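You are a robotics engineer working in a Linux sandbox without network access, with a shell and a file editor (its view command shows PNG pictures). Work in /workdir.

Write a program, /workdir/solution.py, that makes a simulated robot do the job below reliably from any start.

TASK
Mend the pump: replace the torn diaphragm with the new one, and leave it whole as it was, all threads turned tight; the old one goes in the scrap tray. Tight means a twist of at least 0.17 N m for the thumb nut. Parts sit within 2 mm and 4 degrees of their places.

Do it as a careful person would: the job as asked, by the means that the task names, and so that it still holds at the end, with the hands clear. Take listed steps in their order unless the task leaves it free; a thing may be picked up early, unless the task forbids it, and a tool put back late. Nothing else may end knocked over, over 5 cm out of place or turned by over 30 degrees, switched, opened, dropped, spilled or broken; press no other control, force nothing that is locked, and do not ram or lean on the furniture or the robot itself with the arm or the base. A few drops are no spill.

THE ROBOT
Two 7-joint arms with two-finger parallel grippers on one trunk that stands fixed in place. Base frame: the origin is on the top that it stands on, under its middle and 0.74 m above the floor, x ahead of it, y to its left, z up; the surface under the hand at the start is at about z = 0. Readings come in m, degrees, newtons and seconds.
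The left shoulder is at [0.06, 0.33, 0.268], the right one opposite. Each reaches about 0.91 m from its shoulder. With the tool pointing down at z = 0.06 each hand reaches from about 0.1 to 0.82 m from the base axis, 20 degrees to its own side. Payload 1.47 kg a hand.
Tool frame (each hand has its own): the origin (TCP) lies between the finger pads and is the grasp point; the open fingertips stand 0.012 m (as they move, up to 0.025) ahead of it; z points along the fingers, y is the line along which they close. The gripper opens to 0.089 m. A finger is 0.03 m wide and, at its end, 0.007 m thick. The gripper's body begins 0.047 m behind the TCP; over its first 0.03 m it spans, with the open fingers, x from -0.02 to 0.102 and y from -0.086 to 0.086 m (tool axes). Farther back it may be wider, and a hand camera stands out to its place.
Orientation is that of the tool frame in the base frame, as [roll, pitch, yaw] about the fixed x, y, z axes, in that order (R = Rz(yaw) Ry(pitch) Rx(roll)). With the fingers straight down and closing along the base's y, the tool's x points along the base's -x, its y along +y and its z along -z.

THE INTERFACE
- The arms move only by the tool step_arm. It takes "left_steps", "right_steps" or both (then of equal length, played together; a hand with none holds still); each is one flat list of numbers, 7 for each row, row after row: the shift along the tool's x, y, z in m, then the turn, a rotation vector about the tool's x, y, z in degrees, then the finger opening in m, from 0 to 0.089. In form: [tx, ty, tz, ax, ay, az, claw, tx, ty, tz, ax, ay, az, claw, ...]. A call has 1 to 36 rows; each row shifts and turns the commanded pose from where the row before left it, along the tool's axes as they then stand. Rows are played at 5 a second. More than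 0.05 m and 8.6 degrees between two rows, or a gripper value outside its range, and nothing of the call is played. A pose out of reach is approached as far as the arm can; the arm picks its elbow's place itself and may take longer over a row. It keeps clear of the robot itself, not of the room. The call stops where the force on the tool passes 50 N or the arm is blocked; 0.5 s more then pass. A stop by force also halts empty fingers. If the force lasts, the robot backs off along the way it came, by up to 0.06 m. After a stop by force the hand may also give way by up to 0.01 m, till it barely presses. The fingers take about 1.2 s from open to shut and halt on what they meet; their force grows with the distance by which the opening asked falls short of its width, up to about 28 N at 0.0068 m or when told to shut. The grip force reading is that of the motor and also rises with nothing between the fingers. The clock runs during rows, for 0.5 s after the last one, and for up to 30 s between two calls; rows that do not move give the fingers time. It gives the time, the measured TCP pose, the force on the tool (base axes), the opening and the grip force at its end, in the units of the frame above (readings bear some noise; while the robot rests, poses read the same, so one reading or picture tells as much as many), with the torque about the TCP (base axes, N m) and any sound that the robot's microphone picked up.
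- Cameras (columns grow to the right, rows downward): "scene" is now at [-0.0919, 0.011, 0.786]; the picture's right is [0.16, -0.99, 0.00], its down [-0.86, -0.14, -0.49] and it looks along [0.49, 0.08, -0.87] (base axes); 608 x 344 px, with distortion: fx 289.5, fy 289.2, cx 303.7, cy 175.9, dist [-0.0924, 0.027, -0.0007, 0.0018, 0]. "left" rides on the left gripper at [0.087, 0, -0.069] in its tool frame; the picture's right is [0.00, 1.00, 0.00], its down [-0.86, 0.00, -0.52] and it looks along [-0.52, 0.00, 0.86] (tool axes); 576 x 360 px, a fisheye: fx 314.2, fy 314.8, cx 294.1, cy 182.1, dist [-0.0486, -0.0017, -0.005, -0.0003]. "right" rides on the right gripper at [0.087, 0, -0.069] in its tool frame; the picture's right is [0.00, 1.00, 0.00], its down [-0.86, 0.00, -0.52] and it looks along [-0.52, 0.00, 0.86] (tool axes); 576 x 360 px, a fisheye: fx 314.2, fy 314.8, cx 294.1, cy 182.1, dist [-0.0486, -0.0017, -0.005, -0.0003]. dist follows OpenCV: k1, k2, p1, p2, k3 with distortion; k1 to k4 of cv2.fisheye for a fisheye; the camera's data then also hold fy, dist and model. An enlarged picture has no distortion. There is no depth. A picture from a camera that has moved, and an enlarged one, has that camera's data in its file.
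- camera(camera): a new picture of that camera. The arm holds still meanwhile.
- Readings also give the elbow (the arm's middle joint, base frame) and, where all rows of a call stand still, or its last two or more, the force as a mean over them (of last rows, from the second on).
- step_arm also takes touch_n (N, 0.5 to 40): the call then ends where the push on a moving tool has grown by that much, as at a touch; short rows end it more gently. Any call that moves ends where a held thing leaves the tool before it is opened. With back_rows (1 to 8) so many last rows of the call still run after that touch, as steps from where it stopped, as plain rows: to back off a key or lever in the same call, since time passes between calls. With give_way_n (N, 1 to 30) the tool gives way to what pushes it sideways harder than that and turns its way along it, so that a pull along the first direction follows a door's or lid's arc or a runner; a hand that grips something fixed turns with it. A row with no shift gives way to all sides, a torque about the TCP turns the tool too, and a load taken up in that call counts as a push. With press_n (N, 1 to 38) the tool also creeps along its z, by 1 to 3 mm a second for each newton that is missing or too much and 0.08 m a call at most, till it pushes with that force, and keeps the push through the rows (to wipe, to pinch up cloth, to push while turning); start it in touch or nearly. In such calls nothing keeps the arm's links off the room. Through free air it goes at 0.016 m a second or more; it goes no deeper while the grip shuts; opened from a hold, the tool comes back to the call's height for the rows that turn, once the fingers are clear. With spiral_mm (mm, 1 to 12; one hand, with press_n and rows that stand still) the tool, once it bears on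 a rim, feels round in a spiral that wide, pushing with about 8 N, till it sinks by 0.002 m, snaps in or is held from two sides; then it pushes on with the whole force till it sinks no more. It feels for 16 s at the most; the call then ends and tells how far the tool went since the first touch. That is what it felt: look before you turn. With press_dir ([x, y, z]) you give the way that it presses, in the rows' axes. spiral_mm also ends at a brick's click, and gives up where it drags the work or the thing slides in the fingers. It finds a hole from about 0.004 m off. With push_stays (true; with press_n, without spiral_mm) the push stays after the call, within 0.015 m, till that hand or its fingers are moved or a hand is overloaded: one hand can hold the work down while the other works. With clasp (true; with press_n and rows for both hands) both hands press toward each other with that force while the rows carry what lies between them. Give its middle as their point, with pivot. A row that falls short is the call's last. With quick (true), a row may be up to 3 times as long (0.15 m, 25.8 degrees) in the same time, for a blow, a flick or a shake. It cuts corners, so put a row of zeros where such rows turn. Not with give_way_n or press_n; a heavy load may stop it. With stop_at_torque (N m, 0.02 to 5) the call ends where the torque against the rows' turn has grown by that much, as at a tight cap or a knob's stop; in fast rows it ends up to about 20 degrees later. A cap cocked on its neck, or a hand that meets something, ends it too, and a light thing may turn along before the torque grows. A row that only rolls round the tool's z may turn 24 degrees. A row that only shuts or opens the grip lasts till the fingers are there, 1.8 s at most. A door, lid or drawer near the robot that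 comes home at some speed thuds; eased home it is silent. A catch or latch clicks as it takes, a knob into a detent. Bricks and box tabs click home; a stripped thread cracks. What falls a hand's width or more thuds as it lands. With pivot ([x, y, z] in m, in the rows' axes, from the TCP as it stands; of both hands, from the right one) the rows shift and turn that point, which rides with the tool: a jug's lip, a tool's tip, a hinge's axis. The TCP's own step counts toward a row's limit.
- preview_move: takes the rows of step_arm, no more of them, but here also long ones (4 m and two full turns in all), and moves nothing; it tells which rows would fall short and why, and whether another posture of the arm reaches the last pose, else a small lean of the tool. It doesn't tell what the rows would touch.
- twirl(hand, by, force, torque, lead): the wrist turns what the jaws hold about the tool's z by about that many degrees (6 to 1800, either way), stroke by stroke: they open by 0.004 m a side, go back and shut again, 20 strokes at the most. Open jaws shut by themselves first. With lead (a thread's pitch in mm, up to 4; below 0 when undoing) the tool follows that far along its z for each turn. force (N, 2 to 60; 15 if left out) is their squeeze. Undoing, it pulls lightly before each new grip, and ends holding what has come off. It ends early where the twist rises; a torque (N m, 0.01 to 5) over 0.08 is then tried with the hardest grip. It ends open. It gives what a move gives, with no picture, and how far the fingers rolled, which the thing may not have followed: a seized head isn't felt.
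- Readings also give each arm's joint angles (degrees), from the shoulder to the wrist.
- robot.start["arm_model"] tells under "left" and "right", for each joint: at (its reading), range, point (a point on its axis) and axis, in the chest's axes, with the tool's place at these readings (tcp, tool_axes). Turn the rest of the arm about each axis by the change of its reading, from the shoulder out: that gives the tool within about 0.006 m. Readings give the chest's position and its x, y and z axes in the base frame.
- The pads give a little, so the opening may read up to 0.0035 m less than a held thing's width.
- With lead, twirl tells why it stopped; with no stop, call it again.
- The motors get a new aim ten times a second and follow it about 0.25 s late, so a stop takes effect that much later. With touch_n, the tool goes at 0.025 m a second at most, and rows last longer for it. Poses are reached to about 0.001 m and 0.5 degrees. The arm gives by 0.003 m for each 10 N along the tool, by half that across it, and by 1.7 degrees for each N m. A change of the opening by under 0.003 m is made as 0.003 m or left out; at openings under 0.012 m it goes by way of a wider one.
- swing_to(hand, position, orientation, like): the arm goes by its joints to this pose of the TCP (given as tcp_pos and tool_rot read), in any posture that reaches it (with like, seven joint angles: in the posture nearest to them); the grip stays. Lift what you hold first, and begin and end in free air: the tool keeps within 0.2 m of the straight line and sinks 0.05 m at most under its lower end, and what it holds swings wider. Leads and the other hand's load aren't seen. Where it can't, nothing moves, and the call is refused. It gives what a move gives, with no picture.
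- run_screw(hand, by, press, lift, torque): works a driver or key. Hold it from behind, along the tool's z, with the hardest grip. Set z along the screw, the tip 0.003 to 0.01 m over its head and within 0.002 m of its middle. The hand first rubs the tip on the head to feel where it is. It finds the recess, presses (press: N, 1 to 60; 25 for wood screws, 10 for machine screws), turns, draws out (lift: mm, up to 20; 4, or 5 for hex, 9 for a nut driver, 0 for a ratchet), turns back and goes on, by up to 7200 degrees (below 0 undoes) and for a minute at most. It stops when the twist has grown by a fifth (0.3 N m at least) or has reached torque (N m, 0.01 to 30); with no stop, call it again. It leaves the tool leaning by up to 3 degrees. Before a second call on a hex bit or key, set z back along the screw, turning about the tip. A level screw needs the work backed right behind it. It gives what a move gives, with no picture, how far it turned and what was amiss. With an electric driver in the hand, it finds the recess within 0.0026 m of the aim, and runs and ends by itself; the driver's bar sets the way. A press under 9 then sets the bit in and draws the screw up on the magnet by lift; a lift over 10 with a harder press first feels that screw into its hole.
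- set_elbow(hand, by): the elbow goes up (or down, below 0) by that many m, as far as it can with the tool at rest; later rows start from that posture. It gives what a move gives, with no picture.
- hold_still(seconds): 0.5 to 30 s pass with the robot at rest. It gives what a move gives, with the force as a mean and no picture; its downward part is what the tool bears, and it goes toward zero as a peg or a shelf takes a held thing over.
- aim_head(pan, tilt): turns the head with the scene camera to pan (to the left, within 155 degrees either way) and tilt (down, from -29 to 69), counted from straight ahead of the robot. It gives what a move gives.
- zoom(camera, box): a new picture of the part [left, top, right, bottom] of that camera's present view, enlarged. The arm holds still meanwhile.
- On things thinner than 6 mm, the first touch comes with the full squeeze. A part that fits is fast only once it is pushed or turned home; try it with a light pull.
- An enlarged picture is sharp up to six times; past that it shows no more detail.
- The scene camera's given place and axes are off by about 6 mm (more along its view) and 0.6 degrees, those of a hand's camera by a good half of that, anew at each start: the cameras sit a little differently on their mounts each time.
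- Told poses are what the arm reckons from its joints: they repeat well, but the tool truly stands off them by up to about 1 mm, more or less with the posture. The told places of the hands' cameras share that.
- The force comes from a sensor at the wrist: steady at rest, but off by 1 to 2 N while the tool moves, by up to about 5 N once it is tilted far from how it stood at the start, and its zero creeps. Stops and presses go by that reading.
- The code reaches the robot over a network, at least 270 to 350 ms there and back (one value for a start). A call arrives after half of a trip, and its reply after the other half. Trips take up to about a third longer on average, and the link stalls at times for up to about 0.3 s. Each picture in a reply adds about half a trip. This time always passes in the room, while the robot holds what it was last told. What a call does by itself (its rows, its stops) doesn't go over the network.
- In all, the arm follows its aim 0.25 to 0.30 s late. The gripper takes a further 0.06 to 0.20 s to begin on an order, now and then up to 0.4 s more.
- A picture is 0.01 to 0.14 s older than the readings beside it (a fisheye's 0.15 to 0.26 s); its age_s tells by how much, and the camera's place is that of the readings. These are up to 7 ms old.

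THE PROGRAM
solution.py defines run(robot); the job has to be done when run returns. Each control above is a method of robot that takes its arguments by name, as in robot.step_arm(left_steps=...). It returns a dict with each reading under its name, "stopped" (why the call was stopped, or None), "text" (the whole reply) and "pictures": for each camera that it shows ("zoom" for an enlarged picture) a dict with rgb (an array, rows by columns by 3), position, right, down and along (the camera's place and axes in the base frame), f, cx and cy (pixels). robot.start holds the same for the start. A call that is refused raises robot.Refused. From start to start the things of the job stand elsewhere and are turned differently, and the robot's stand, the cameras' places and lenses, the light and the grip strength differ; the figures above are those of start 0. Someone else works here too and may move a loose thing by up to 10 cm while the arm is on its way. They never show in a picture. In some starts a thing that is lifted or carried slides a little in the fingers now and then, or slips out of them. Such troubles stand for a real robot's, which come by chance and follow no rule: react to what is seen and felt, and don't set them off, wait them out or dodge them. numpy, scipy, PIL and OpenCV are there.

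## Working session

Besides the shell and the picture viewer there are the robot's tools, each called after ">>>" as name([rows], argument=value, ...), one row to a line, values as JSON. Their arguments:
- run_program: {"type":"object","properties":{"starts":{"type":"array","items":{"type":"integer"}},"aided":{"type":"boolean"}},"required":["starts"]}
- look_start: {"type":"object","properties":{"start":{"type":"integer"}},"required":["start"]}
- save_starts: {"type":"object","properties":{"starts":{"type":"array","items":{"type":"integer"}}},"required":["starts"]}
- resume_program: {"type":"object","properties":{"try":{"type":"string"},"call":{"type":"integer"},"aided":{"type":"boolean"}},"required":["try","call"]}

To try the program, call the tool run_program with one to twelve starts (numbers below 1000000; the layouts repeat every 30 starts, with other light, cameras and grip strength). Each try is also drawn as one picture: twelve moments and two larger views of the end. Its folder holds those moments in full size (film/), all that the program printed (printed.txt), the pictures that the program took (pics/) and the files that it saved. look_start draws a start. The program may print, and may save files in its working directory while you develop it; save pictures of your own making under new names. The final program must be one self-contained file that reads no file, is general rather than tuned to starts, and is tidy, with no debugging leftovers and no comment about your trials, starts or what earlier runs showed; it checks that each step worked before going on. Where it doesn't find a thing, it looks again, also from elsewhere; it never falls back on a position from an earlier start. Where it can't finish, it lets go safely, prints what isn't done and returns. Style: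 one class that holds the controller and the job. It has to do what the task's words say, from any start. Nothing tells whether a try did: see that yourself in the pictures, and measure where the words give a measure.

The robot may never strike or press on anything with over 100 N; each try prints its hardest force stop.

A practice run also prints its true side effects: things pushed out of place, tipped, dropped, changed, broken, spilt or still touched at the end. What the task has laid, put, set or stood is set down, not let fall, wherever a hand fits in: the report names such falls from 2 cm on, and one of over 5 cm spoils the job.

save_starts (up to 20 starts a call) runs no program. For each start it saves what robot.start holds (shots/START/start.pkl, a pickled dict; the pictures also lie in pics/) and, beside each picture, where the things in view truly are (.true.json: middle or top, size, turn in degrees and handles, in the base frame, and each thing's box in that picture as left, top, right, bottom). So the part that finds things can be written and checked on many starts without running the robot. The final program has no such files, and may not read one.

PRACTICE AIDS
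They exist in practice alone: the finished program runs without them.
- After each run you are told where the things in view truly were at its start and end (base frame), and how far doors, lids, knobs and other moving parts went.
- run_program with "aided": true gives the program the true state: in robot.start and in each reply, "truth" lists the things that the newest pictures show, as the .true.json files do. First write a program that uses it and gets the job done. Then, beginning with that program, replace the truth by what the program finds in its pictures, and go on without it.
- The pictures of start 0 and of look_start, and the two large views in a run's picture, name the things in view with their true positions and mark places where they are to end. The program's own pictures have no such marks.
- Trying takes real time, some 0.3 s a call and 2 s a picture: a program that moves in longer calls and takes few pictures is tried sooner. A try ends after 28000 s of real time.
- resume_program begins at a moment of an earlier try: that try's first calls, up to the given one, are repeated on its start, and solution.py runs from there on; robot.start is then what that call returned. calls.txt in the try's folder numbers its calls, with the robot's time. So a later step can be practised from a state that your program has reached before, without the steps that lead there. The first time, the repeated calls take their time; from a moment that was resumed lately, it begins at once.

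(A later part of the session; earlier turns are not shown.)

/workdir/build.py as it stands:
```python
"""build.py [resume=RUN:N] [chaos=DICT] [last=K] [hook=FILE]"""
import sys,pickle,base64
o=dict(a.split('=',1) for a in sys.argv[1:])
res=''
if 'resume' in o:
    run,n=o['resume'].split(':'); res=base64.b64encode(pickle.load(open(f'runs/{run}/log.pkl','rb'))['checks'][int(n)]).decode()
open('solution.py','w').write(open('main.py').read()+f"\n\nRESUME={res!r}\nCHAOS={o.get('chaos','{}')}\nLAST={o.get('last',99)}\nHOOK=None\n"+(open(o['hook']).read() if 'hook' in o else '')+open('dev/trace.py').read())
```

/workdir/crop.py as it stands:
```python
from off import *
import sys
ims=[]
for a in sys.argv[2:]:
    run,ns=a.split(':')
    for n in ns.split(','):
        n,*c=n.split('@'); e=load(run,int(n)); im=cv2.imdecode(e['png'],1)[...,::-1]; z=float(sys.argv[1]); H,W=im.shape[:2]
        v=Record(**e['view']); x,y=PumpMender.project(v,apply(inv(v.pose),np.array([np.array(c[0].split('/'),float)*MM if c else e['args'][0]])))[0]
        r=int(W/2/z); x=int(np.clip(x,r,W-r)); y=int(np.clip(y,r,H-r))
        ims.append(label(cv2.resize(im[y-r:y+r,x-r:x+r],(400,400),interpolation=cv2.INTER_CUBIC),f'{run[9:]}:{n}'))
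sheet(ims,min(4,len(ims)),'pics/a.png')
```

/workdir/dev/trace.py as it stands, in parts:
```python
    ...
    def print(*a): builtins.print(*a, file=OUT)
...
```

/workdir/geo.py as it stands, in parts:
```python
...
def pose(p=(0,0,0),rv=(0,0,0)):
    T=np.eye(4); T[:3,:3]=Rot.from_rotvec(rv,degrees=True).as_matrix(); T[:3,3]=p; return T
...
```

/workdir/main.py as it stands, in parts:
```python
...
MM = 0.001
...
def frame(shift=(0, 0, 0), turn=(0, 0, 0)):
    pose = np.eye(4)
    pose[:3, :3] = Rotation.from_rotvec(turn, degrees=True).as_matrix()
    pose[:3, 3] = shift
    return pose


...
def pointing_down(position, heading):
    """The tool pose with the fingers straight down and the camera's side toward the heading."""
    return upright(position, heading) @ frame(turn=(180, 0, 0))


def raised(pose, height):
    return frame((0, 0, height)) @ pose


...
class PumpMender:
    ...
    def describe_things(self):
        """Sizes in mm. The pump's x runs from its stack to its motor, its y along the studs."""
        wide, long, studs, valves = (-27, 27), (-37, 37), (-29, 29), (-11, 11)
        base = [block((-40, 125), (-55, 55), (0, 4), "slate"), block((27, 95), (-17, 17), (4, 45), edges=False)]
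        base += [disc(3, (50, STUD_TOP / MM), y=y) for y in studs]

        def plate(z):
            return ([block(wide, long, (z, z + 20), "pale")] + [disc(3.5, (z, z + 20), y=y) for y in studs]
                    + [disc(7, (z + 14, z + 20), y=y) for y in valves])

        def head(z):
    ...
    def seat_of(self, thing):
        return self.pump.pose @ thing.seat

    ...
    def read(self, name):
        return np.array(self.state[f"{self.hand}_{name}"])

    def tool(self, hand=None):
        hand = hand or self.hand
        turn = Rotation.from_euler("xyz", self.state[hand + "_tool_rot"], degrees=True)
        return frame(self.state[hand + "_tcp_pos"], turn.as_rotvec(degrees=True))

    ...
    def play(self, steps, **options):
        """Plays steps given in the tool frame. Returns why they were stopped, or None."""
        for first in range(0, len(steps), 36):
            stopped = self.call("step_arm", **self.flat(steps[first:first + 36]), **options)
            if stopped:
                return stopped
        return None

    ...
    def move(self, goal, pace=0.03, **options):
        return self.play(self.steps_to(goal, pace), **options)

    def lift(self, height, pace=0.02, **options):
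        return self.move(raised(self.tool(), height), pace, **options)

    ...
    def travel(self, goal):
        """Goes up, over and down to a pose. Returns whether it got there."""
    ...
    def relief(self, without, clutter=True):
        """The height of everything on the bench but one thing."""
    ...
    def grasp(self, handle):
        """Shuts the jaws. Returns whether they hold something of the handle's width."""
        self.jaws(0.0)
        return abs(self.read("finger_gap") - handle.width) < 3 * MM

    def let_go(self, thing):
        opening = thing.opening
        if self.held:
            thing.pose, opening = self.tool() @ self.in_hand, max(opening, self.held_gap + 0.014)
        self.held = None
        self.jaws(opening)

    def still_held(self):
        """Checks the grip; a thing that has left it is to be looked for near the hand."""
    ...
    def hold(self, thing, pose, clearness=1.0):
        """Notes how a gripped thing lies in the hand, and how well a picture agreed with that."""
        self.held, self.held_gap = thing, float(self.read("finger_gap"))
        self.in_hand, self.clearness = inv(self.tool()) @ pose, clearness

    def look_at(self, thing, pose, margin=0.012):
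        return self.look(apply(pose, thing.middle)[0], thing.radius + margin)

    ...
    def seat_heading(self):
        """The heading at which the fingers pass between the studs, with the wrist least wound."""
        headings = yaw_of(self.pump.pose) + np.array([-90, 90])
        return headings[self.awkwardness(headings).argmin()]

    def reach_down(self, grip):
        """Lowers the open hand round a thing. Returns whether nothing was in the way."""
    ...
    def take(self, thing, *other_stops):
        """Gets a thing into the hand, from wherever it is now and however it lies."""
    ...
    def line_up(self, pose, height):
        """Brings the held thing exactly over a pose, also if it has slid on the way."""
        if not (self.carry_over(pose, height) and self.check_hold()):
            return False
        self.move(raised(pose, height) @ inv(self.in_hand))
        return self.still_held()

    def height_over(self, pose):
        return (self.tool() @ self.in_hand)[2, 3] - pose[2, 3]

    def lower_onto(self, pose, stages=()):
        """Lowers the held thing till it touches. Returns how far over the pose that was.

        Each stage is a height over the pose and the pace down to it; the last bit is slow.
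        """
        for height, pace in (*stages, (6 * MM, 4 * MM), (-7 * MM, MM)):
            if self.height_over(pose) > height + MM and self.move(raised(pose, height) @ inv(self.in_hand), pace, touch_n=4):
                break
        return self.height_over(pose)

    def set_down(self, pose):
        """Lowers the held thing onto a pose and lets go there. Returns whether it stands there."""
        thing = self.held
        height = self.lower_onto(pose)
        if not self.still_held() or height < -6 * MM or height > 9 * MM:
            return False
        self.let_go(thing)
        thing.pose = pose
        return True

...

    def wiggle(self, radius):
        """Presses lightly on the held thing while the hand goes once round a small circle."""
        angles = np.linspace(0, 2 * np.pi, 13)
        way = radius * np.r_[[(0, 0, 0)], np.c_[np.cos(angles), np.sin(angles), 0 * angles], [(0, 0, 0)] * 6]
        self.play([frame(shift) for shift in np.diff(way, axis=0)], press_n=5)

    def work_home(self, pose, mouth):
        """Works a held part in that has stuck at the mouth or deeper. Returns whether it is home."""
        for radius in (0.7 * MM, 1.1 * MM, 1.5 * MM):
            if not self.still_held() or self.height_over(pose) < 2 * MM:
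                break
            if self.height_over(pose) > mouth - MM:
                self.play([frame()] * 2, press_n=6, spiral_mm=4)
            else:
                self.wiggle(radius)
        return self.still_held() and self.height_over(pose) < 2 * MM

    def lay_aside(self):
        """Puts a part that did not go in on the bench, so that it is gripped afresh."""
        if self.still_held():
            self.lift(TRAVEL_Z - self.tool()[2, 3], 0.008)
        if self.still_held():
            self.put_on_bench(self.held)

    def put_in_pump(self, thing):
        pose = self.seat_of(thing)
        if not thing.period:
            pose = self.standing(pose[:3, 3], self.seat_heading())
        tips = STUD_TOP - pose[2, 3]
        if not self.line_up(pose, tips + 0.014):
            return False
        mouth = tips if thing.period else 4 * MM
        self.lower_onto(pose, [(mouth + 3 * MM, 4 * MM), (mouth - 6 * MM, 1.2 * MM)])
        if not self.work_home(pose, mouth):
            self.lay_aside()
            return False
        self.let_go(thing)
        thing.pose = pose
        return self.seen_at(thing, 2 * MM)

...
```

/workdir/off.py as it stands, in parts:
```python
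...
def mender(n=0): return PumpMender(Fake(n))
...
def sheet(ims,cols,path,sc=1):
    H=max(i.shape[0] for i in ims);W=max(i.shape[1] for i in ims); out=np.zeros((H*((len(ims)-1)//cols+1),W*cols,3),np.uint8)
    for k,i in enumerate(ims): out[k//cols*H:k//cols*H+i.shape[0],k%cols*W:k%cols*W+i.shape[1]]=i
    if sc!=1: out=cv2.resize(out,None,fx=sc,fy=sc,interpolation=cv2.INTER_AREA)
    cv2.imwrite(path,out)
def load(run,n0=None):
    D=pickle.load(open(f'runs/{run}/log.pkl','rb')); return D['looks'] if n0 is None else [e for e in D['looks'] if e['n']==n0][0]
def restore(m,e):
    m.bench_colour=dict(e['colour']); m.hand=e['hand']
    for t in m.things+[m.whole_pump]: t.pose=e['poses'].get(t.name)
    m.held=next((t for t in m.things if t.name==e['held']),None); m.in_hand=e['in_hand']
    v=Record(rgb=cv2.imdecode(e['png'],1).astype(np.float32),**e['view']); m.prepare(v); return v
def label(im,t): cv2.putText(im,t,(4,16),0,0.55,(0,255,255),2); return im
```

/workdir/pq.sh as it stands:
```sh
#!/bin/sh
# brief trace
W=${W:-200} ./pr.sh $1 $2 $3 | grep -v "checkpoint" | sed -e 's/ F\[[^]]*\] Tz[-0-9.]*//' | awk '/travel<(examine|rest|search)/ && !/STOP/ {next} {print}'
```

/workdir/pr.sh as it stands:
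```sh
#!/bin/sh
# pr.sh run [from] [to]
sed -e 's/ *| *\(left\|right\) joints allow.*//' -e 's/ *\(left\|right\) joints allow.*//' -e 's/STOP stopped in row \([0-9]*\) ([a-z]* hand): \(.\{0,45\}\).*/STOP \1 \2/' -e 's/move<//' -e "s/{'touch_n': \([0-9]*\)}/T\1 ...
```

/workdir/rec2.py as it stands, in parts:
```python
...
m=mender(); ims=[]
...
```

View /workdir/pics/a.png

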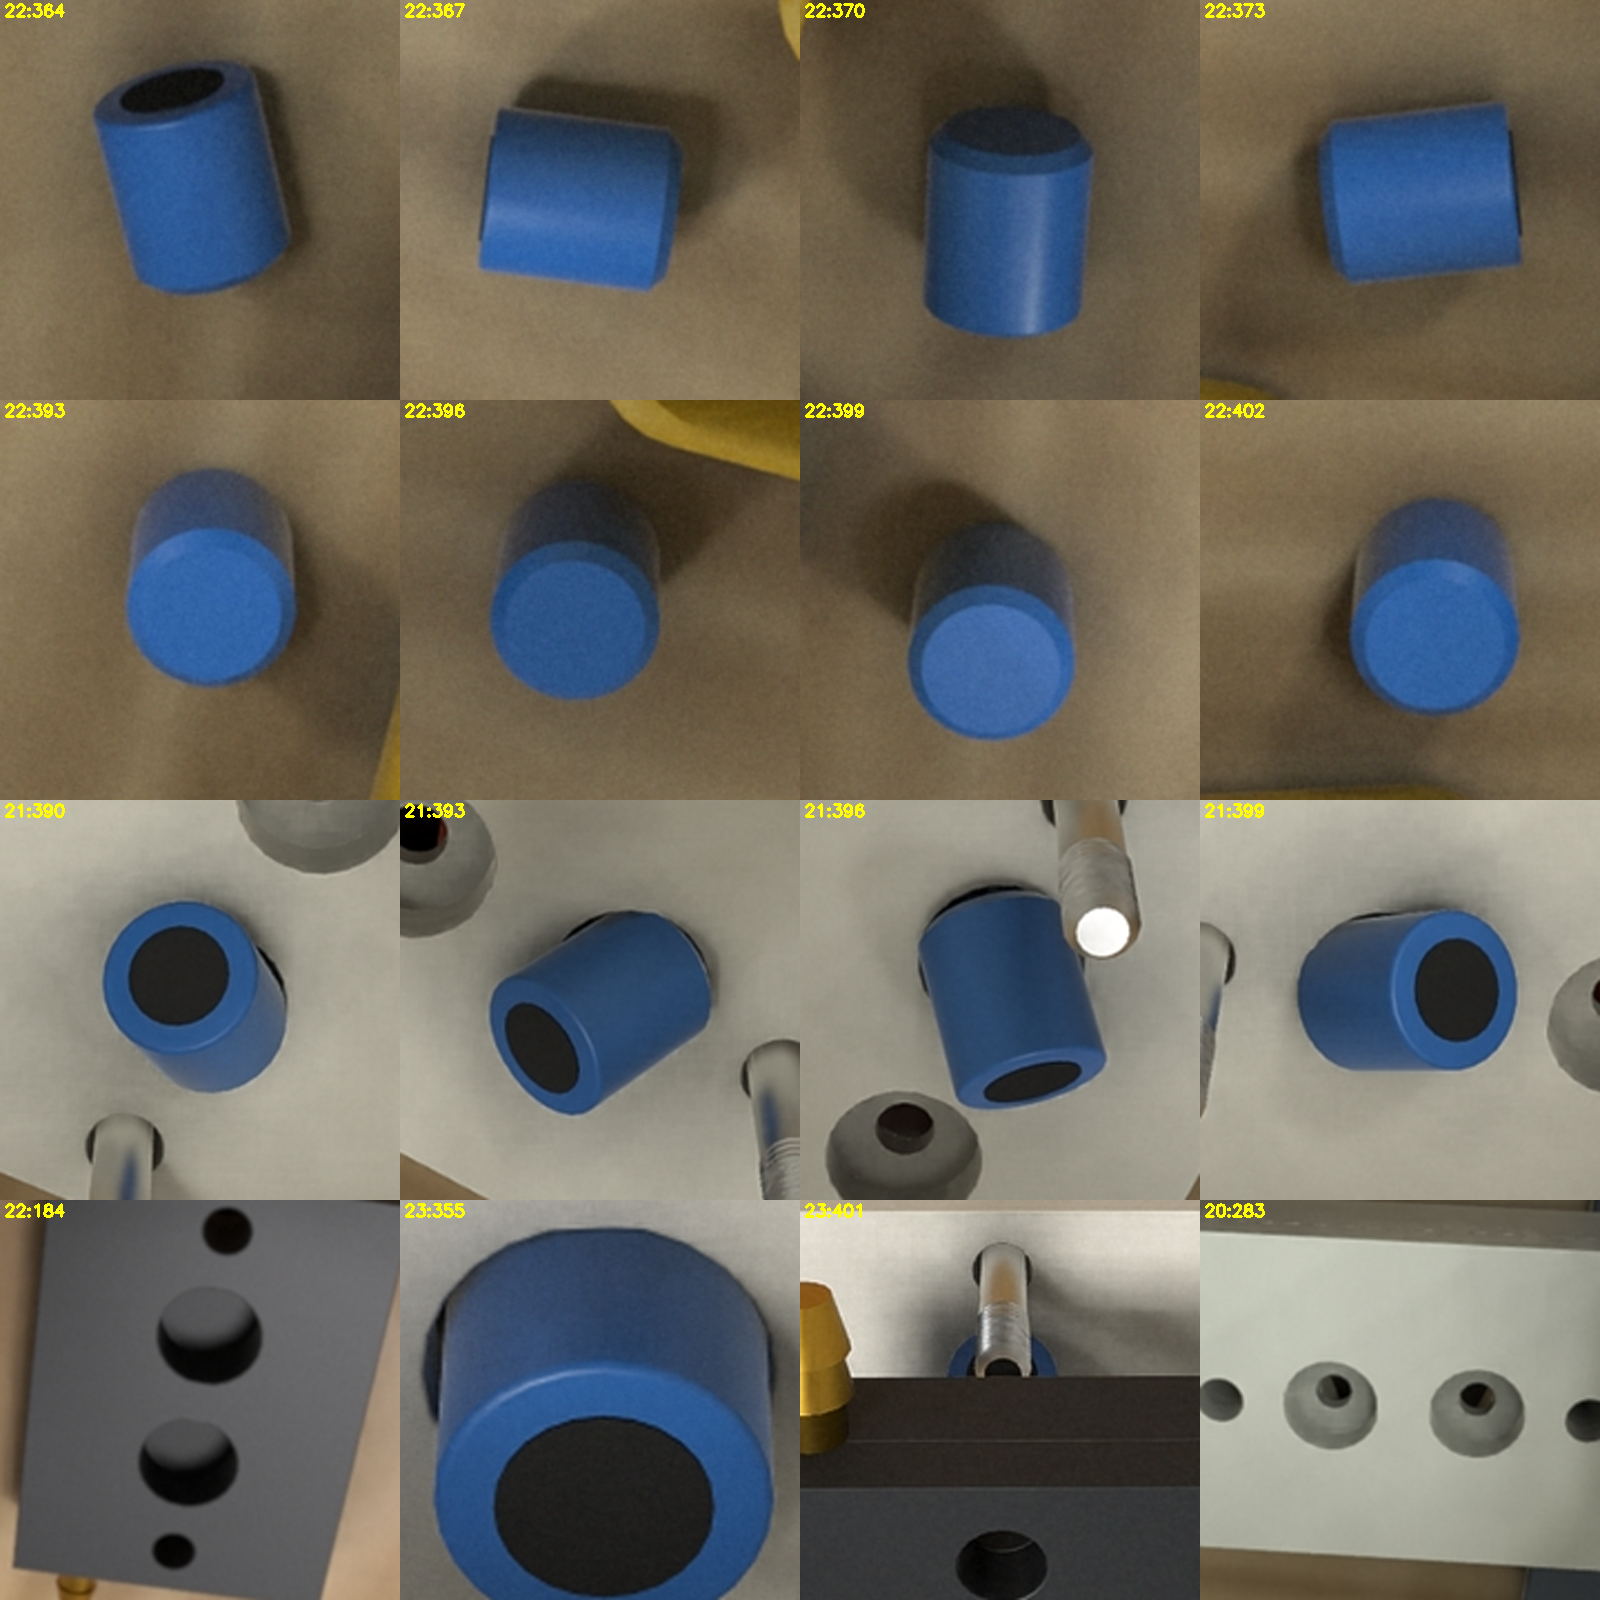

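```bash
cd /workdir && for r in runs/01[5-8]_* runs/024_*; do awk -v r=$r '/check_hold<line_up<put_in_pump/ {who=$0} /pump head/ && /home_in|settle/ {head=1} /hold in_hand/ {h=head} /(valve plate|new diaph)/ && /home_in|settle/ {head=0} /lower_onto<put_in_pump/ {last=$0} /lower_onto [-0-9]/ {if (h && last!="") print r, $2, substr(last,1,100); last=""} /wiggle<work_home|work_home<put/ {print "      ", substr($0,1,110)}' $r/trace.txt 2>/dev/null; done | sed 's/runs.//; s/lower_onto<put_in_pump<bring//; s/wiggle<work_home<put_in_pump//' | head -70
```

```text
015_start1 0.4 237  479.6 r  (298.1 -28.9 95.7 y90.0 t0.3) F[0.2, 0.1, -0.3] Tz0.00 g54
015_start2 9.6 247  519.9 r  (248.3 69.8 105.7 y90.0 t0.2) F[0.1, -0.2, 0.6] Tz-0.01 g5
015_start2 0.3 275  572.1 r  (248.4 69.4 95.8 y90.1 t0.2) F[0.3, -0.1, -0.1] Tz-0.01 g5
015_start4 0.0 237  463.1 r  (298.8 70.6 95.7 y90.3 t0.5) F[0.1, 0.0, 0.3] Tz0.00 g53.9
       190  414.3 r work_home<put_in_pump<bring (298.1 -80.9 77.2 y91.4 t0.2) F[-0.6, 0.4, 1.0] Tz0.00 g16.0/28 w44 {
018_start10 0.0 254  518.1 r  (298.5 -80.1 96.0 y90.0 t0.4) F[-0.4, -0.9, 1.1] Tz0.03 g5
018_start11 -0.0 236  477.4 r  (248.1 -28.9 96.2 y90.0 t0.2) F[0.5, -0.3, 0.7] Tz0.01 g54
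018_start12 0.2 237  479.8 r  (247.9 -79.8 96.1 y90.1 t0.4) F[0.9, 0.0, 0.4] Tz0.00 g54.
018_start13 -0.2 237  477.3 r  (297.8 -29.3 95.4 y90.0 t0.1) F[-0.2, 0.3, 0.6] Tz0.01 g54
018_start15 -0.1 243  485.8 l  (298.8 69.2 95.3 y-90.1 t0.4) F[0.7, -0.2, 0.7] Tz-0.01 g5
018_start3 0.2 237  474.9 r  (248.1 20.4 99.2 y89.9 t0.2) F[-0.4, 0.0, 0.6] Tz0.00 g54.
018_start6 -0.1 237  485.1 r  (248.3 -29.1 95.4 y90.2 t0.2) F[-0.1, 0.0, 0.1] Tz0.01 g53
018_start7 0.0 250  493.3 l  (297.8 20.2 95.5 y-90.4 t0.3) F[-0.1, 0.1, 0.6] Tz0.00 g54
018_start8 0.1 237  486.2 r  (249.0 19.6 95.4 y90.0 t0.2) F[1.0, 0.3, 0.1] Tz0.01 g54.0
018_start9 0.0 240  500.0 l  (298.3 -129.2 96.1 y90.0 t0.3) F[0.4, 0.4, 0.4] Tz0.01 g54
       320  699.7 l  (248.8 -31.4 79.1 y-89.7 t0.3) F[-0.8, 2.9, 5.6] Tz-0.05 g16.0/28 w-
024_start18 10.2 372  788.6 l  (248.9 -31.6 105.7 y-90.1 t0.1) F[-2.8, -0.5, -1.1] Tz0.08
       373  793.3 l  (249.0 -32.1 96.3 y-90.1 t0.1) F[-3.3, -1.1, 2.3] Tz0.09 g54.0/28 w-
024_start23 9.4 376  748.5 r  (298.3 -29.4 105.2 y89.8 t0.4) F[0.4, 1.2, 0.1] Tz0.01 g53
       377  753.2 r  (298.2 -30.0 101.1 y89.7 t0.1) F[-0.5, -0.8, 5.1] Tz0.02 g53.9/28 w2
       378  757.9 r  (298.0 -29.3 100.8 y89.7 t0.2) F[0.5, 0.4, 4.6] Tz0.02 g53.9/28 w25 
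       379  762.6 r  (298.2 -29.1 100.8 y89.7 t0.1) F[0.0, 1.6, 3.0] Tz0.02 g53.9/28 w25 
024_start23 4.9 406  806.9 r  (298.1 -29.2 100.4 y89.9 t0.4) F[0.0, -0.3, 0.9] Tz0.02 g5
       407  811.6 r  (298.2 -28.9 100.5 y89.9 t0.2) F[0.2, 0.1, 4.2] Tz0.03 g53.9/28 w27 
       408  816.3 r  (298.4 -28.9 100.6 y89.8 t0.3) F[-0.4, 1.3, 2.6] Tz0.03 g53.9/28 w27
       409  821.0 r  (298.3 -29.0 100.6 y89.8 t0.3) F[-0.2, 1.4, 2.8] Tz0.02 g53.9/28 w27
024_start23 5.3 436  865.3 r  (298.2 -29.7 100.6 y89.6 t0.1) F[0.3, -0.2, 0.9] Tz0.02 g5
       437  870.0 r  (298.1 -28.8 100.2 y89.6 t0.4) F[0.7, 0.2, 4.4] Tz0.01 g53.9/29 w28 
       438  874.7 r  (298.0 -28.9 100.4 y89.6 t0.4) F[1.0, 1.0, 2.6] Tz0.00 g53.9/28 w28 
       439  879.3 r  (298.4 -29.0 100.2 y89.7 t0.3) F[-0.7, 0.8, 4.9] Tz0.02 g53.9/28 w28
024_start23 5.5 466  923.5 r  (298.2 -29.9 101.3 y90.1 t0.4) F[0.2, 0.3, 0.2] Tz0.01 g53
       467  928.2 r  (298.8 -29.1 100.9 y90.1 t0.4) F[-0.6, 0.2, 4.4] Tz0.02 g53.9/27 w30
       468  932.8 r  (299.0 -29.1 100.9 y90.1 t0.4) F[-0.9, 0.5, 4.5] Tz0.02 g53.9/28 w30
       469  937.5 r  (298.9 -29.0 100.9 y90.1 t0.4) F[-0.4, 0.5, 4.2] Tz0.02 g53.9/28 w30
024_start23 5.1 496  983.1 r  (298.3 -29.8 100.7 y89.8 t0.1) F[0.1, 0.2, 0.7] Tz0.02 g53
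       497  987.8 r  (298.6 -29.9 100.5 y89.7 t0.5) F[-0.4, 0.8, 2.4] Tz0.01 g53.9/27 w30
       498  992.5 r  (298.4 -29.6 100.4 y89.7 t0.6) F[-0.7, 1.0, 4.5] Tz0.03 g53.9/27 w30
       499  997.2 r  (298.6 -29.7 100.4 y89.7 t0.6) F[-0.8, 0.9, 4.5] Tz0.02 g53.9/28 w31
```

```bash
cd /workdir && python - <<'EOF'
s=open('main.py').read()
a=s.index('    def lower_onto(self'); b=s.index('    def set_down(self')
s=s[:a]+'''    def lower_onto(self, pose, mouth=3 * MM):
        """Lowers the held thing till it touches, slowly from the height at which it first may.

        Returns how far over the pose it then is.
        """
        for height, pace in ((mouth + 3 * MM, 4 * MM), (-7 * MM, MM)):
            goal = raised(pose, height) @ inv(self.in_hand)
            if self.height_over(pose) > height + MM and self.move(goal, pace, touch_n=4):
                break
        return self.height_over(pose)

'''+s[b:]
a=s.index('    def wiggle(self'); b=s.index('    def lay_aside(self')
s=s[:a]+'''    def work_home(self, pose, mouth):
        """Lowers the held part into its place. Returns whether it is home.

        At the mouth the hand feels round for the way in. Deeper down it lifts the part and tries
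        again a little to one side, since rubbing there would tip a valve over.
        """
        if self.lower_onto(pose, mouth) > mouth - MM and self.still_held():
            self.play([frame()] * 2, press_n=6, spiral_mm=4)
        stuck = self.height_over(pose)
        middle = raised(self.tool() @ self.in_hand, -stuck)
        for x, y in ((1, 0), (-1, 0), (0, 1), (0, -1), (1, 1), (-1, -1), (1, -1), (-1, 1)):
            if not (self.still_held() and 2 * MM < self.height_over(pose) < mouth - MM):
                break
            beside = frame((x * MM, y * MM, 0)) @ middle
            self.lift(2.5 * MM)
            self.move(raised(beside, stuck + 2.5 * MM) @ inv(self.in_hand))
            self.lower_onto(beside, stuck)
        return self.still_held() and self.height_over(pose) < 2 * MM

'''+s[b:]
s=s.replace('''        mouth = tips if thing.period else 4 * MM
        self.lower_onto(pose, [(mouth + 3 * MM, 4 * MM), (mouth - 6 * MM, 1.2 * MM)])
        if not self.work_home(pose, mouth):''','''        if not self.work_home(pose, tips if thing.period else 4 * MM):''')
s=s.replace("(-29, 29), (-11, 11)","(-29, 29), (-11.5, 11.5)")
open('main.py','w').write(s)
EOF
cat > dev/hook2.py <<'EOF'
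def HOOK(m, k, short):
    m.take(m.head); pose = m.seat_of(m.head); rng = np.random.default_rng(1)
    m.line_up(pose, 0.042)
    for i in range(24):
        a = rng.uniform(0, 2 * np.pi); off = np.array([np.cos(a), np.sin(a), 0]) * rng.uniform(0.3, 1.2) * MM
        p = frame(off) @ pose; t0 = m.state['clock']
        ok = m.work_home(p, 0.028)
        print('trial', i, (off * 1e3).round(1), ok, round(m.height_over(pose) * 1e3, 1), round(m.state['clock'] - t0))
        if not ok: break
        m.lift(0.016, 0.004)
        a = rng.uniform(0, 2 * np.pi)
    m.lay_aside(); m.travel(pointing_down(pose[:3, 3] + (0, 0, 0.08), m.seat_heading())); m.look_at(m.head, pose)
    raise RuntimeError('end')
EOF
grep checkpoint runs/024_start23/trace.txt | tail -3; grep checkpoint runs/024_start18/trace.txt | tail -8; python build.py resume=024_start23:357 hook=dev/hook2.py
```

```text
    checkpoint 353 step 8
    checkpoint 355 step 9
    checkpoint 357 step 10
    checkpoint 247 step 6
    checkpoint 264 step 6
    checkpoint 324 step 7
    checkpoint 348 step 8
    checkpoint 350 step 9
    checkpoint 352 step 10
    checkpoint 377 step 11
    checkpoint 392 step 11
```

>>> resume_program(try="024_start23", call=357, aided=true)

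```text
start 23: the program ran to its end; ended at 936 s after 82 calls; force stops 0; side effects: none; picture: runs/025_start23/film.png
truly, at the start (base frame, m): new diaphragm middle [0.197, 0.109, 0.007], turned 52.0 degrees; valve plate middle [0.298, -0.03, 0.06], turned -90.0 degrees; pump head middle [0.298, -0.03, 0.079], turned -90.0 degrees; thumb nut middle [0.298, -0.001, 0.095], turned -90.0 degrees; thumb nut middle [0.298, -0.059, 0.095], turned -90.0 degrees; scrap tray top [0.351, 0.167, 0.004], turned 174.0 degrees; pump leaflet middle [0.581, -0.122, 0.133], turned -99.0 degrees; knurled nut middle [0.318, 0.272, 0.014], turned -90.0 degrees; scrap tray middle [0.351, 0.167, 0.011], turned 174.0 degrees; knurled nut middle [0.258, 0.272, 0.014], turned -90.0 degrees; heat sink middle [0.288, 0.343, 0.019], turned -90.0 degrees; small fan middle [0.418, 0.345, 0.008], turned -90.0 degrees; processor middle [0.468, 0.469, 0.021], turned -90.0 degrees
truly, at the end (base frame, m): new diaphragm middle [0.297, -0.03, 0.053], turned 52.0 degrees; valve plate middle [0.298, -0.03, 0.06], turned -90.0 degrees; pump head middle [0.297, -0.198, 0.009], turned -90.0 degrees; pump valve middle [0.298, -0.018, 0.072], turned -91.0 degrees; pump valve middle [0.298, -0.041, 0.072], turned -91.0 degrees; thumb nut middle [0.286, 0.078, 0.008], turned 112.0 degrees; thumb nut middle [0.203, -0.042, 0.008], turned -99.0 degrees; torn diaphragm middle [0.35, 0.164, 0.011], turned 97.0 degrees; scrap tray top [0.351, 0.167, 0.004], turned 174.0 degrees; heat sink middle [0.288, 0.343, 0.019], turned -90.0 degrees; processor middle [0.468, 0.469, 0.021], turned -90.0 degrees; small fan middle [0.418, 0.345, 0.008], turned -90.0 degrees; mainboard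 test stand middle [0.308, 0.54, 0.021], turned -90.0 degrees; knurled nut middle [0.318, 0.272, 0.014], turned -90.0 degrees; graphics card middle [0.462, 0.573, 0.04], turned -90.0 degrees; knurled nut middle [0.258, 0.272, 0.014], turned -90.0 degrees
trial 0 [-1.2 -0.1  0. ] True -0.2 13
trial 1 [ 0.6 -0.2  0. ] True -0.1 5
trial 2 [ 0.3 -0.6  0. ] True -0.2 5
trial 3 [1.  0.2 0. ] True -0.1 5
trial 4 [-0.5  0.9  0. ] True 0.1 5
trial 5 [-0.4  0.1  0. ] True 0.0 5
trial 6 [0.2 0.5 0. ] True -0.1 5
trial 7 [-0.1  0.7  0. ] True -0.1 5
trial 8 [ 0.9 -0.2  0. ] True -0.1 5
trial 9 [-0.1  0.4  0. ] True -0.2 5
trial 10 [-0.4 -0.   0. ] True 0.0 5
trial 11 [ 0.1 -0.8  0. ] True -0.1 5
trial 12 [0.8 0.2 0. ] True 0.0 5
trial 13 [0.8 0.3 0. ] True 0.0 5
trial 14 [-0.4 -0.3  0. ] True 0.1 5
trial 15 [-0.8 -0.   0. ] True 0.0 5
trial 16 [0.6 0.8 0. ] True 0.0 5
trial 17 [ 0.1 -0.5  0. ] True 0.0 5
trial 18 [0.1 0.3 0. ] True -0.1 5
trial 19 [ 0.7 -0.8  0. ] True -0.1 5
trial 20 [-0.   0.3  0. ] True 0.0 5
trial 21 [-0.2 -1.   0. ] True -0.1 5
trial 22 [0.2 0.9 0. ] True -0.1 5
trial 23 [ 0.4 -0.1  0. ] True -0.3 5
Stopped: end. Not done: fit the pump head; screw on the first thumb nut; screw on the second thumb nut
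```

```bash
cd /workdir && cat > dev/hook2.py <<'EOF'
def HOOK(m, k, short):
    rng = np.random.default_rng(1)
    real = m.lower_onto; H = []
    def spy(*a): H.append(round(real(*a) * 1e3, 1)); return H[-1] / 1e3
    m.lower_onto = spy
    for i in range(14):
        a = rng.uniform(0, 2 * np.pi); off = np.array([np.cos(a), np.sin(a), 0]) * MM
        pose = m.seat_of(m.plate); m.opening[m.hand] = 0.074
        grip = pointing_down(pose[:3, 3] + (0, 0, m.plate.grip_z), m.seat_heading())
        m.travel(raised(grip, 0.035)); m.reach_down(grip); m.grasp(m.plate.handles[0]); m.hold(m.plate, pose)
        m.lift(0.004); m.lower_onto(frame(1.3 * off) @ pose); m.let_go(m.plate); m.plate.pose = pose
        m.take(m.head); pose = m.seat_of(m.head); m.line_up(pose, 0.042)
        H.clear(); ok = m.work_home(frame(-0.8 * off) @ pose, 0.028)
        print('trial', i, (off * 1e3).round(1), ok, H)
        m.lay_aside()
        if not ok: break
    m.travel(pointing_down(pose[:3, 3] + (0, 0, 0.08), m.seat_heading())); m.look_at(m.head, pose)
    raise RuntimeError('end')
EOF
python build.py resume=024_start23:357 hook=dev/hook2.py
```

```text
(no output)
```

>>> resume_program(try="024_start23", call=357, aided=true)

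```text
start 23: the program ran to its end; ended at 884 s after 99 calls; force stops 0; side effects: none; picture: runs/026_start23/film.png
truly, at the start (base frame, m): new diaphragm middle [0.197, 0.109, 0.007], turned 52.0 degrees; valve plate middle [0.298, -0.03, 0.06], turned -90.0 degrees; pump head middle [0.298, -0.03, 0.079], turned -90.0 degrees; thumb nut middle [0.298, -0.001, 0.095], turned -90.0 degrees; thumb nut middle [0.298, -0.059, 0.095], turned -90.0 degrees; scrap tray top [0.351, 0.167, 0.004], turned 174.0 degrees; pump leaflet middle [0.581, -0.122, 0.133], turned -99.0 degrees; knurled nut middle [0.318, 0.272, 0.014], turned -90.0 degrees; scrap tray middle [0.351, 0.167, 0.011], turned 174.0 degrees; knurled nut middle [0.258, 0.272, 0.014], turned -90.0 degrees; heat sink middle [0.288, 0.343, 0.019], turned -90.0 degrees; small fan middle [0.418, 0.345, 0.008], turned -90.0 degrees; processor middle [0.468, 0.469, 0.021], turned -90.0 degrees
truly, at the end (base frame, m): valve plate middle [0.299, -0.03, 0.06], turned -90.0 degrees; pump head middle [0.298, -0.198, 0.009], turned -90.0 degrees; pump valve middle [0.299, -0.019, 0.072], turned -90.0 degrees; pump valve middle [0.299, -0.042, 0.072], turned -90.0 degrees; thumb nut middle [0.286, 0.078, 0.008], turned 112.0 degrees; thumb nut middle [0.203, -0.042, 0.008], turned -99.0 degrees; torn diaphragm middle [0.35, 0.164, 0.011], turned 97.0 degrees; scrap tray top [0.351, 0.167, 0.004], turned 174.0 degrees; heat sink middle [0.288, 0.343, 0.019], turned -90.0 degrees; processor middle [0.468, 0.469, 0.021], turned -90.0 degrees; small fan middle [0.418, 0.345, 0.008], turned -90.0 degrees; mainboard test stand middle [0.308, 0.54, 0.021], turned -90.0 degrees; knurled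 nut middle [0.318, 0.272, 0.014], turned -90.0 degrees; graphics card middle [0.462, 0.573, 0.04], turned -90.0 degrees; knurled nut middle [0.258, 0.272, 0.014], turned -90.0 degrees; mainboard leaflet middle [0.621, 0.54, 0.133], turned -90.0 degrees
trial 0 [-1.  -0.1  0. ] True [np.float64(0.1)]
trial 1 [ 1.  -0.3  0. ] False [np.float64(10.1), np.float64(9.8), np.float64(11.5), np.float64(12.9), np.float64(13.2), np.float64(9.8), np.float64(10.6), np.float64(10.1), np.float64(10.1)]
Stopped: end. Not done: fit the pump head; screw on the first thumb nut; screw on the second thumb nut
```

```bash
cd /workdir && W=190 ./pr.sh 026_start23 395 450 | grep -v "home_in\|travel<\|lower_onto [-0-9]" | sed 's/the force on the tool.*//; s/<work_home<HOOK//' | cut -c1-150
```

```text
395  786.5 r reach_down<HOOK (297.0 -29.1 75.1 y90.3 t0.2) F[0.0, 0.9, -0.6] Tz0.02 g73.7/0 w35 T5  
396  788.7 r jaws<grasp<HOOK (297.8 -29.4 75.5 y90.3 t0.2) F[0.3, 1.0, -0.5] Tz0.02 g53.9/28 w34   
      hold in_hand (-0.6 0.0 25.5 y90.3 t179.8) c=1.00 [0.0s]
397  789.8 r lift<HOOK (297.3 -29.3 79.1 y90.3 t0.2) F[-0.1, 1.5, -1.4] Tz0.02 g53.9/28 w32   
398  792.0 r lower_onto<spy<HOOK (298.4 -29.0 75.3 y90.3 t0.2) F[0.5, 0.4, 0.0] Tz0.02 g53.9/28 w35 T4 STOP 6 
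399  793.5 r jaws<let_go<HOOK (298.4 -29.0 75.3 y90.3 t0.2) F[0.3, 0.4, -0.4] Tz0.03 g73.7/0 w35   
      grips pump head 16 above* (297.8 -197.9 25.4 y90.2 t180.0) c=0.01 above* (297.8 -197.9 25.4 y90.2 t180.0) c=0.01 [0.5s]
405 look take_from_bench<take<HOOK pump_head(297 -198 9 y-90 t0)
      find pump head True (297.7 -197.7 0.0 y-0.2 t0.0) [0.1s]
406  802.7 r reach_down<take_from_bench<take (297.9 -198.1 57.6 y89.8 t0.4) F[0.0, 0.3, -0.5] Tz0.02 g73.7/0 w22   
407  805.4 r reach_down<take_from_bench<take (297.5 -197.2 25.4 y89.8 t0.2) F[0.4, 0.3, -0.6] Tz0.02 g73.7/0 w21 T5  
408  807.5 r jaws<grasp<take_from_bench (297.3 -197.2 25.4 y89.8 t0.3) F[0.2, 0.2, -0.4] Tz0.02 g53.9/27 w21   
410 look take_from_bench<take<HOOK pump_head(297 -198 9 y-90 t0)
      hold in_hand (-0.2 -0.0 25.4 y89.8 t179.7) c=0.70 [0.0s]
415 look check_hold<line_up<HOOK valve_pla(299 -30 60 y-90 t0) pump_head(298 -31 120 y-90 t0) pump_valv(299 -19 72 y-90 t0) pump_valv(299 -42 72 y-90 
      check_hold True in_hand (-0.2 -0.0 25.4 y89.8 t179.7) a=0.70 [0.1s]
416  817.5 r line_up<HOOK (297.6 -29.4 137.9 y89.8 t0.3) F[0.1, 0.3, -1.3] Tz0.01 g53.9/28 w20   
417  819.0 r lower_onto<spy<work_home (297.2 -29.9 126.1 y89.8 t0.7) F[0.1, 0.4, -0.9] Tz0.02 g53.9/28 w20 T4  
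418  824.6 r lower_onto<spy<work_home (297.1 -29.0 105.5 y89.8 t0.4) F[1.0, 0.4, 0.1] Tz0.04 g53.9/27 w24 T4 STOP 24 
419  825.7 r lift (297.1 -29.5 107.2 y89.9 t0.4) F[3.3, 0.7, -2.1] Tz0.11 g53.9/28 w23   
420  826.7 r work_home<HOOK (297.0 -29.0 108.9 y89.8 t0.4) F[0.6, 0.3, -1.0] Tz0.04 g53.9/28 w23   
421  829.0 r lower_onto<spy<work_home (298.3 -28.5 105.2 y89.8 t0.3) F[0.0, 0.0, 0.7] Tz0.01 g53.9/28 w24 T4 STOP 7 
422  830.1 r lift (298.2 -28.8 107.5 y89.8 t0.3) F[-0.1, 0.1, -1.1] Tz0.01 g53.9/28 w24   
423  831.1 r work_home<HOOK (297.1 -29.0 108.6 y89.9 t0.4) F[3.5, 0.8, -2.2] Tz0.12 g53.9/28 w23   
424  832.9 r lower_onto<spy<work_home (297.2 -28.9 106.9 y89.9 t0.4) F[3.0, 0.0, -1.2] Tz0.11 g53.9/28 w24 T4 STOP 5 
425  834.0 r lift (297.2 -29.1 108.6 y89.9 t0.4) F[3.2, 0.4, -2.4] Tz0.10 g53.9/28 w24   
426  835.1 r work_home<HOOK (297.3 -28.6 109.0 y89.9 t0.4) F[3.0, -0.7, -1.0] Tz0.11 g53.9/28 w24   
427  836.4 r lower_onto<spy<work_home (297.3 -28.5 108.3 y89.9 t0.4) F[3.1, 0.5, -1.4] Tz0.11 g53.9/28 w24 T4 STOP 3 
428  837.5 r lift (297.2 -28.4 109.9 y89.9 t0.4) F[3.7, -0.9, -3.0] Tz0.13 g53.9/28 w24   
429  838.6 r work_home<HOOK (297.2 -28.7 110.3 y89.6 t0.5) F[4.7, 1.2, 0.2] Tz0.15 g53.9/28 w23   
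430  840.0 r lower_onto<spy<work_home (297.2 -29.7 108.6 y89.7 t0.6) F[3.3, -0.4, -2.1] Tz0.11 g53.9/28 w23 T4 STOP 1 
431  841.1 r lift (297.0 -30.0 110.9 y89.8 t0.7) F[5.9, 0.3, -3.2] Tz0.19 g53.9/28 w23   
432  842.2 r work_home<HOOK (297.1 -28.4 109.1 y89.9 t0.1) F[1.5, -1.6, -0.7] Tz0.05 g53.9/28 w24   
433  844.1 r lower_onto<spy<work_home (297.1 -28.3 105.2 y89.8 t0.1) F[0.5, -0.1, 0.1] Tz0.02 g53.9/28 w25 T4 STOP 6 
434  845.2 r lift (297.0 -28.4 107.2 y89.9 t0.1) F[2.9, -0.8, -2.6] Tz0.10 g53.9/27 w24   
435  846.3 r work_home<HOOK (297.4 -28.7 109.1 y89.6 t0.4) F[3.7, 1.3, -1.6] Tz0.12 g53.9/28 w24   
436  848.4 r lower_onto<spy<work_home (297.3 -29.1 106.0 y89.7 t0.4) F[3.2, 0.0, -1.6] Tz0.10 g53.9/27 w24 T4 STOP 6 
437  849.4 r lift (297.4 -29.3 108.9 y89.4 t0.4) F[5.9, 0.4, -2.5] Tz0.18 g53.9/28 w24   
438  850.5 r work_home<HOOK (297.1 -29.2 108.5 y90.0 t0.4) F[2.8, 0.3, -0.4] Tz0.09 g53.9/28 w24   
439  852.7 r lower_onto<spy<work_home (297.0 -29.6 105.5 y89.9 t0.4) F[0.7, 0.5, -0.3] Tz0.04 g53.9/27 w25 T4 STOP 7 
440  853.8 r lift (297.2 -30.0 107.3 y89.9 t0.4) F[0.9, 0.2, -1.6] Tz0.03 g53.9/28 w24   
441  854.9 r work_home<HOOK (297.3 -28.4 108.5 y89.7 t0.3) F[3.6, -1.1, -0.8] Tz0.11 g53.9/28 w24   
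442  857.0 r lower_onto<spy<work_home (297.2 -28.4 105.5 y89.7 t0.2) F[2.5, -0.2, -0.7] Tz0.11 g53.9/27 w25 T4 STOP 6 
### trial 1 [ 1.  -0.3  0. ] False [np.float64(10.1), np.float64(9.8), np.float64(11.5), np.float64(12.9), np.float64(13.2), np.float64(9.8), np.float
443  859.2 r lift<lay_aside<HOOK (295.9 -28.1 150.2 y89.6 t0.1) F[0.3, 0.6, -1.3] Tz0.02 g53.9/28 w20   
      free_place (297.8 -197.9 0.0 y0.2 t0.0) [1.0s]
447  866.7 r lower_onto<spy<set_down (297.9 -197.6 31.0 y90.1 t0.6) F[0.2, 0.7, -0.9] Tz0.02 g53.9/28 w22 T4  
448  869.2 r lower_onto<spy<set_down (297.8 -197.6 25.4 y89.8 t0.2) F[0.3, 0.7, 0.5] Tz0.02 g53.9/28 w23 T4 STOP 8 
449  870.7 r jaws<let_go<set_down (297.8 -197.6 25.3 y89.8 t0.2) F[0.2, 0.6, -0.3] Tz0.01 g73.7/0 w23   
```

```bash
cd /workdir && grep "look" runs/024_start19/trace.txt | tail -3 | cut -c1-100; grep "look" runs/024_start20/trace.txt | tail -4 | cut -c1-60;  grep "look" runs/024_start16/trace.txt | tail -3 | cut -c1-60; ./pq.sh 024_start19 238 244;  ./pq.sh 024_start20 283 290; ./pq.sh 024_start22 373 408 | cut -c1-170
```

```text
230 look search<take<bring new_diaph(76 121 7 y-94 t0) valve_pla(248 20 60 y-90 t0) pump_head(269 52
234 look examine<search<take valve_pla(248 20 60 y-90 t0) pump_head(269 52 97 y-84 t90) pump_valv(24
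238 look examine<search<take valve_pla(248 20 60 y-90 t0) pump_head(269 52 97 y-84 t90) pump_valv(24
274 look examine<search<take valve_pla(325 -162 12 y-86 t4) 
277 look examine<search<take valve_pla(325 -162 12 y-86 t4) 
280 look examine<search<take valve_pla(325 -162 12 y-86 t4) 
283 look examine<search<take valve_pla(325 -162 12 y-86 t4) 
232 look examine<search<take 
235 look examine<search<take 
238 look examine<search<take 
238 look examine<search<take valve_pla(248 20 60 y-90 t0) pump_head(269 52 97 y-84 t90) pump_valv(248 32 72 y-90 t0) pump_valv(248 9 72 y-90 t0) thumb_nut(248 129 8 y60 t0)
      recognise pump head views 2 near [287.  60.  13.] True ('(259.9 50.9 97.0 y-46.6 t89.9)', array([269.,  52.,  97.])) [4.9s]
      grips pump head 0  [0.4s]
241  553.6 l jaws<let_go<take (329.6 419.7 350.8 y-110.0 t0.6) g73.7/0 w-126   
      grips pump head 0  [0.4s]
242  555.6 r jaws<let_go<take (328.3 -419.7 351.1 y109.8 t0.2) g74.1/0 w68   
      grips pump head 0  [0.4s]
243  557.2 l jaws<let_go<take (329.6 419.7 350.8 y-110.0 t0.6) g73.7/0 w-126   
      grips pump head 0  [0.4s]
244  558.7 r jaws<let_go<take (328.3 -419.8 351.1 y109.8 t0.2) g74.1/0 w68   
      grips pump head 0  [0.4s]
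283 look examine<search<take valve_pla(325 -162 12 y-86 t4) torn_diap(298 -80 53 y-90 t0) scrap_tra(229 -177 11 y-56 t0)
      recognise valve plate views 4 near [ 320. -165.   10.] True ('(325.2 -160.9 2.5 y3.7 t3.5)', array([ 325., -161.,   13.])) [6.5s]
      grips valve plate 0  [0.4s]
286  646.0 r jaws<let_go<take (329.6 -420.2 350.4 y109.7 t0.5) g73.2/0 w71   
      grips valve plate 0  [0.4s]
287  648.0 l jaws<let_go<take (330.8 419.8 351.2 y-110.1 t0.1) g74.0/0 w-81   
      grips valve plate 0  [0.4s]
288  649.4 r jaws<let_go<take (329.6 -420.2 350.4 y109.7 t0.5) g73.2/0 w71   
      grips valve plate 0  [0.4s]
289  650.9 l jaws<let_go<take (330.8 419.8 351.2 y-110.1 t0.1) g74.0/0 w-81   
      grips valve plate 0  [0.4s]
290  652.4 r jaws<let_go<take (329.6 -420.2 350.4 y109.7 t0.5) g73.2/0 w71   
      grips valve plate 0  [0.4s]
373 look examine<search<check_valve pump_valv(304 -115 7 y-164 t90)
      recognise first valve views 4 near [ 305. -117.    8.] True ('(306.4 -122.9 6.6 y58.4 t88.5)', array([ 304., -115.,    7.])) [14.8s]
      grips first valve 1 above (303.8 -116.3 30.8 y106.2 t168.4) c=6.64 [0.4s]
375  795.6 l travel<hover<set_right (304.2 -115.6 150.5 y98.9 t11.2) g30.0/0 w126   
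376  796.7 l travel<hover<set_right (303.7 -115.7 150.2 y106.1 t11.8) g30.0/0 w134   
377  798.2 l travel<hover<set_right (304.5 -116.4 67.2 y106.3 t11.7) g30.0/0 w136   
378  799.3 l reach_down<set_right<take (303.1 -116.0 67.8 y105.9 t11.2) g30.0/0 w135   
379  802.2 l reach_down<set_right<take (303.7 -116.8 31.3 y106.0 t11.9) g30.0/0 w136 T5  
380  803.9 l jaws<grasp<set_right (303.7 -116.7 31.4 y106.0 t11.9) g13.7/28 w136   
      hold in_hand (-11.6 0.1 22.9 y-178.9 t79.8) c=1.00 [0.0s]
### CHAOS drop of first valve in step 8 at call 383
383  809.9 l lift<draw_off<set_right (304.5 -117.0 103.8 y106.0 t11.9) g0.0/23 w138 T10 STOP CHAOS 
### The first valve has left the fingers.
384  811.6 l jaws<let_go<still_held (304.5 -117.0 103.8 y106.0 t11.9) g30.0/0 w138   
385  812.7 l jaws<let_go<take (304.5 -117.0 103.8 y106.0 t11.9) g30.0/0 w138   
389 look search<take<bring 
393 look examine<search<take 
396 look examine<search<take 
399 look examine<search<take 
402 look examine<search<take 
      recognise first valve views 4 near [ 308. -132.    8.] True ('(308.4 -129.4 15.3 y-180.0 t178.8)', array([ 309., -130.,    7.])) [13.8s]
      grips first valve 0  [0.4s]
406  862.5 r jaws<let_go<take (330.0 -419.8 349.0 y109.8 t0.2) g29.5/0 w79   
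      grips first valve 0  [0.4s]
407  865.0 l jaws<let_go<take (330.3 419.2 350.1 y-109.9 t0.4) g29.5/0 w-87   
      grips first valve 0  [0.4s]
408  866.5 r jaws<let_go<take (330.0 -419.8 349.0 y109.8 t0.2) g29.5/0 w79   
      grips first valve 0  [0.4s]
```

```bash
cd /workdir && python crop.py 1 024_start19:234,238 024_start20:274,280 024_start16:232,235 024_start22:393,399 && python - <<'EOF'
from off import *
ims=[]
for r in ('024_start16','024_start17','024_start20','024_start22'):
    D=pickle.load(open(f'runs/{r}/log.pkl','rb')); m=mender(); restore(m,D['looks'][-1]); m.clutter=D['clutter']
    h=m.relief(None); im=cv2.applyColorMap(np.uint8(np.clip(np.sqrt(h/0.3)*255,0,255)),cv2.COLORMAP_TURBO).transpose(1,0,2)[::-1,::-1]
    ims.append(label(np.ascontiguousarray(im),r))
a=cv2.imread('pics/a.png'); sheet(ims,4,'pics/b.png'); b=cv2.imread('pics/b.png'); cv2.imwrite('pics/a.png',np.vstack([a,b[:,:1600]]))
EOF
```

```text
(no output)
```

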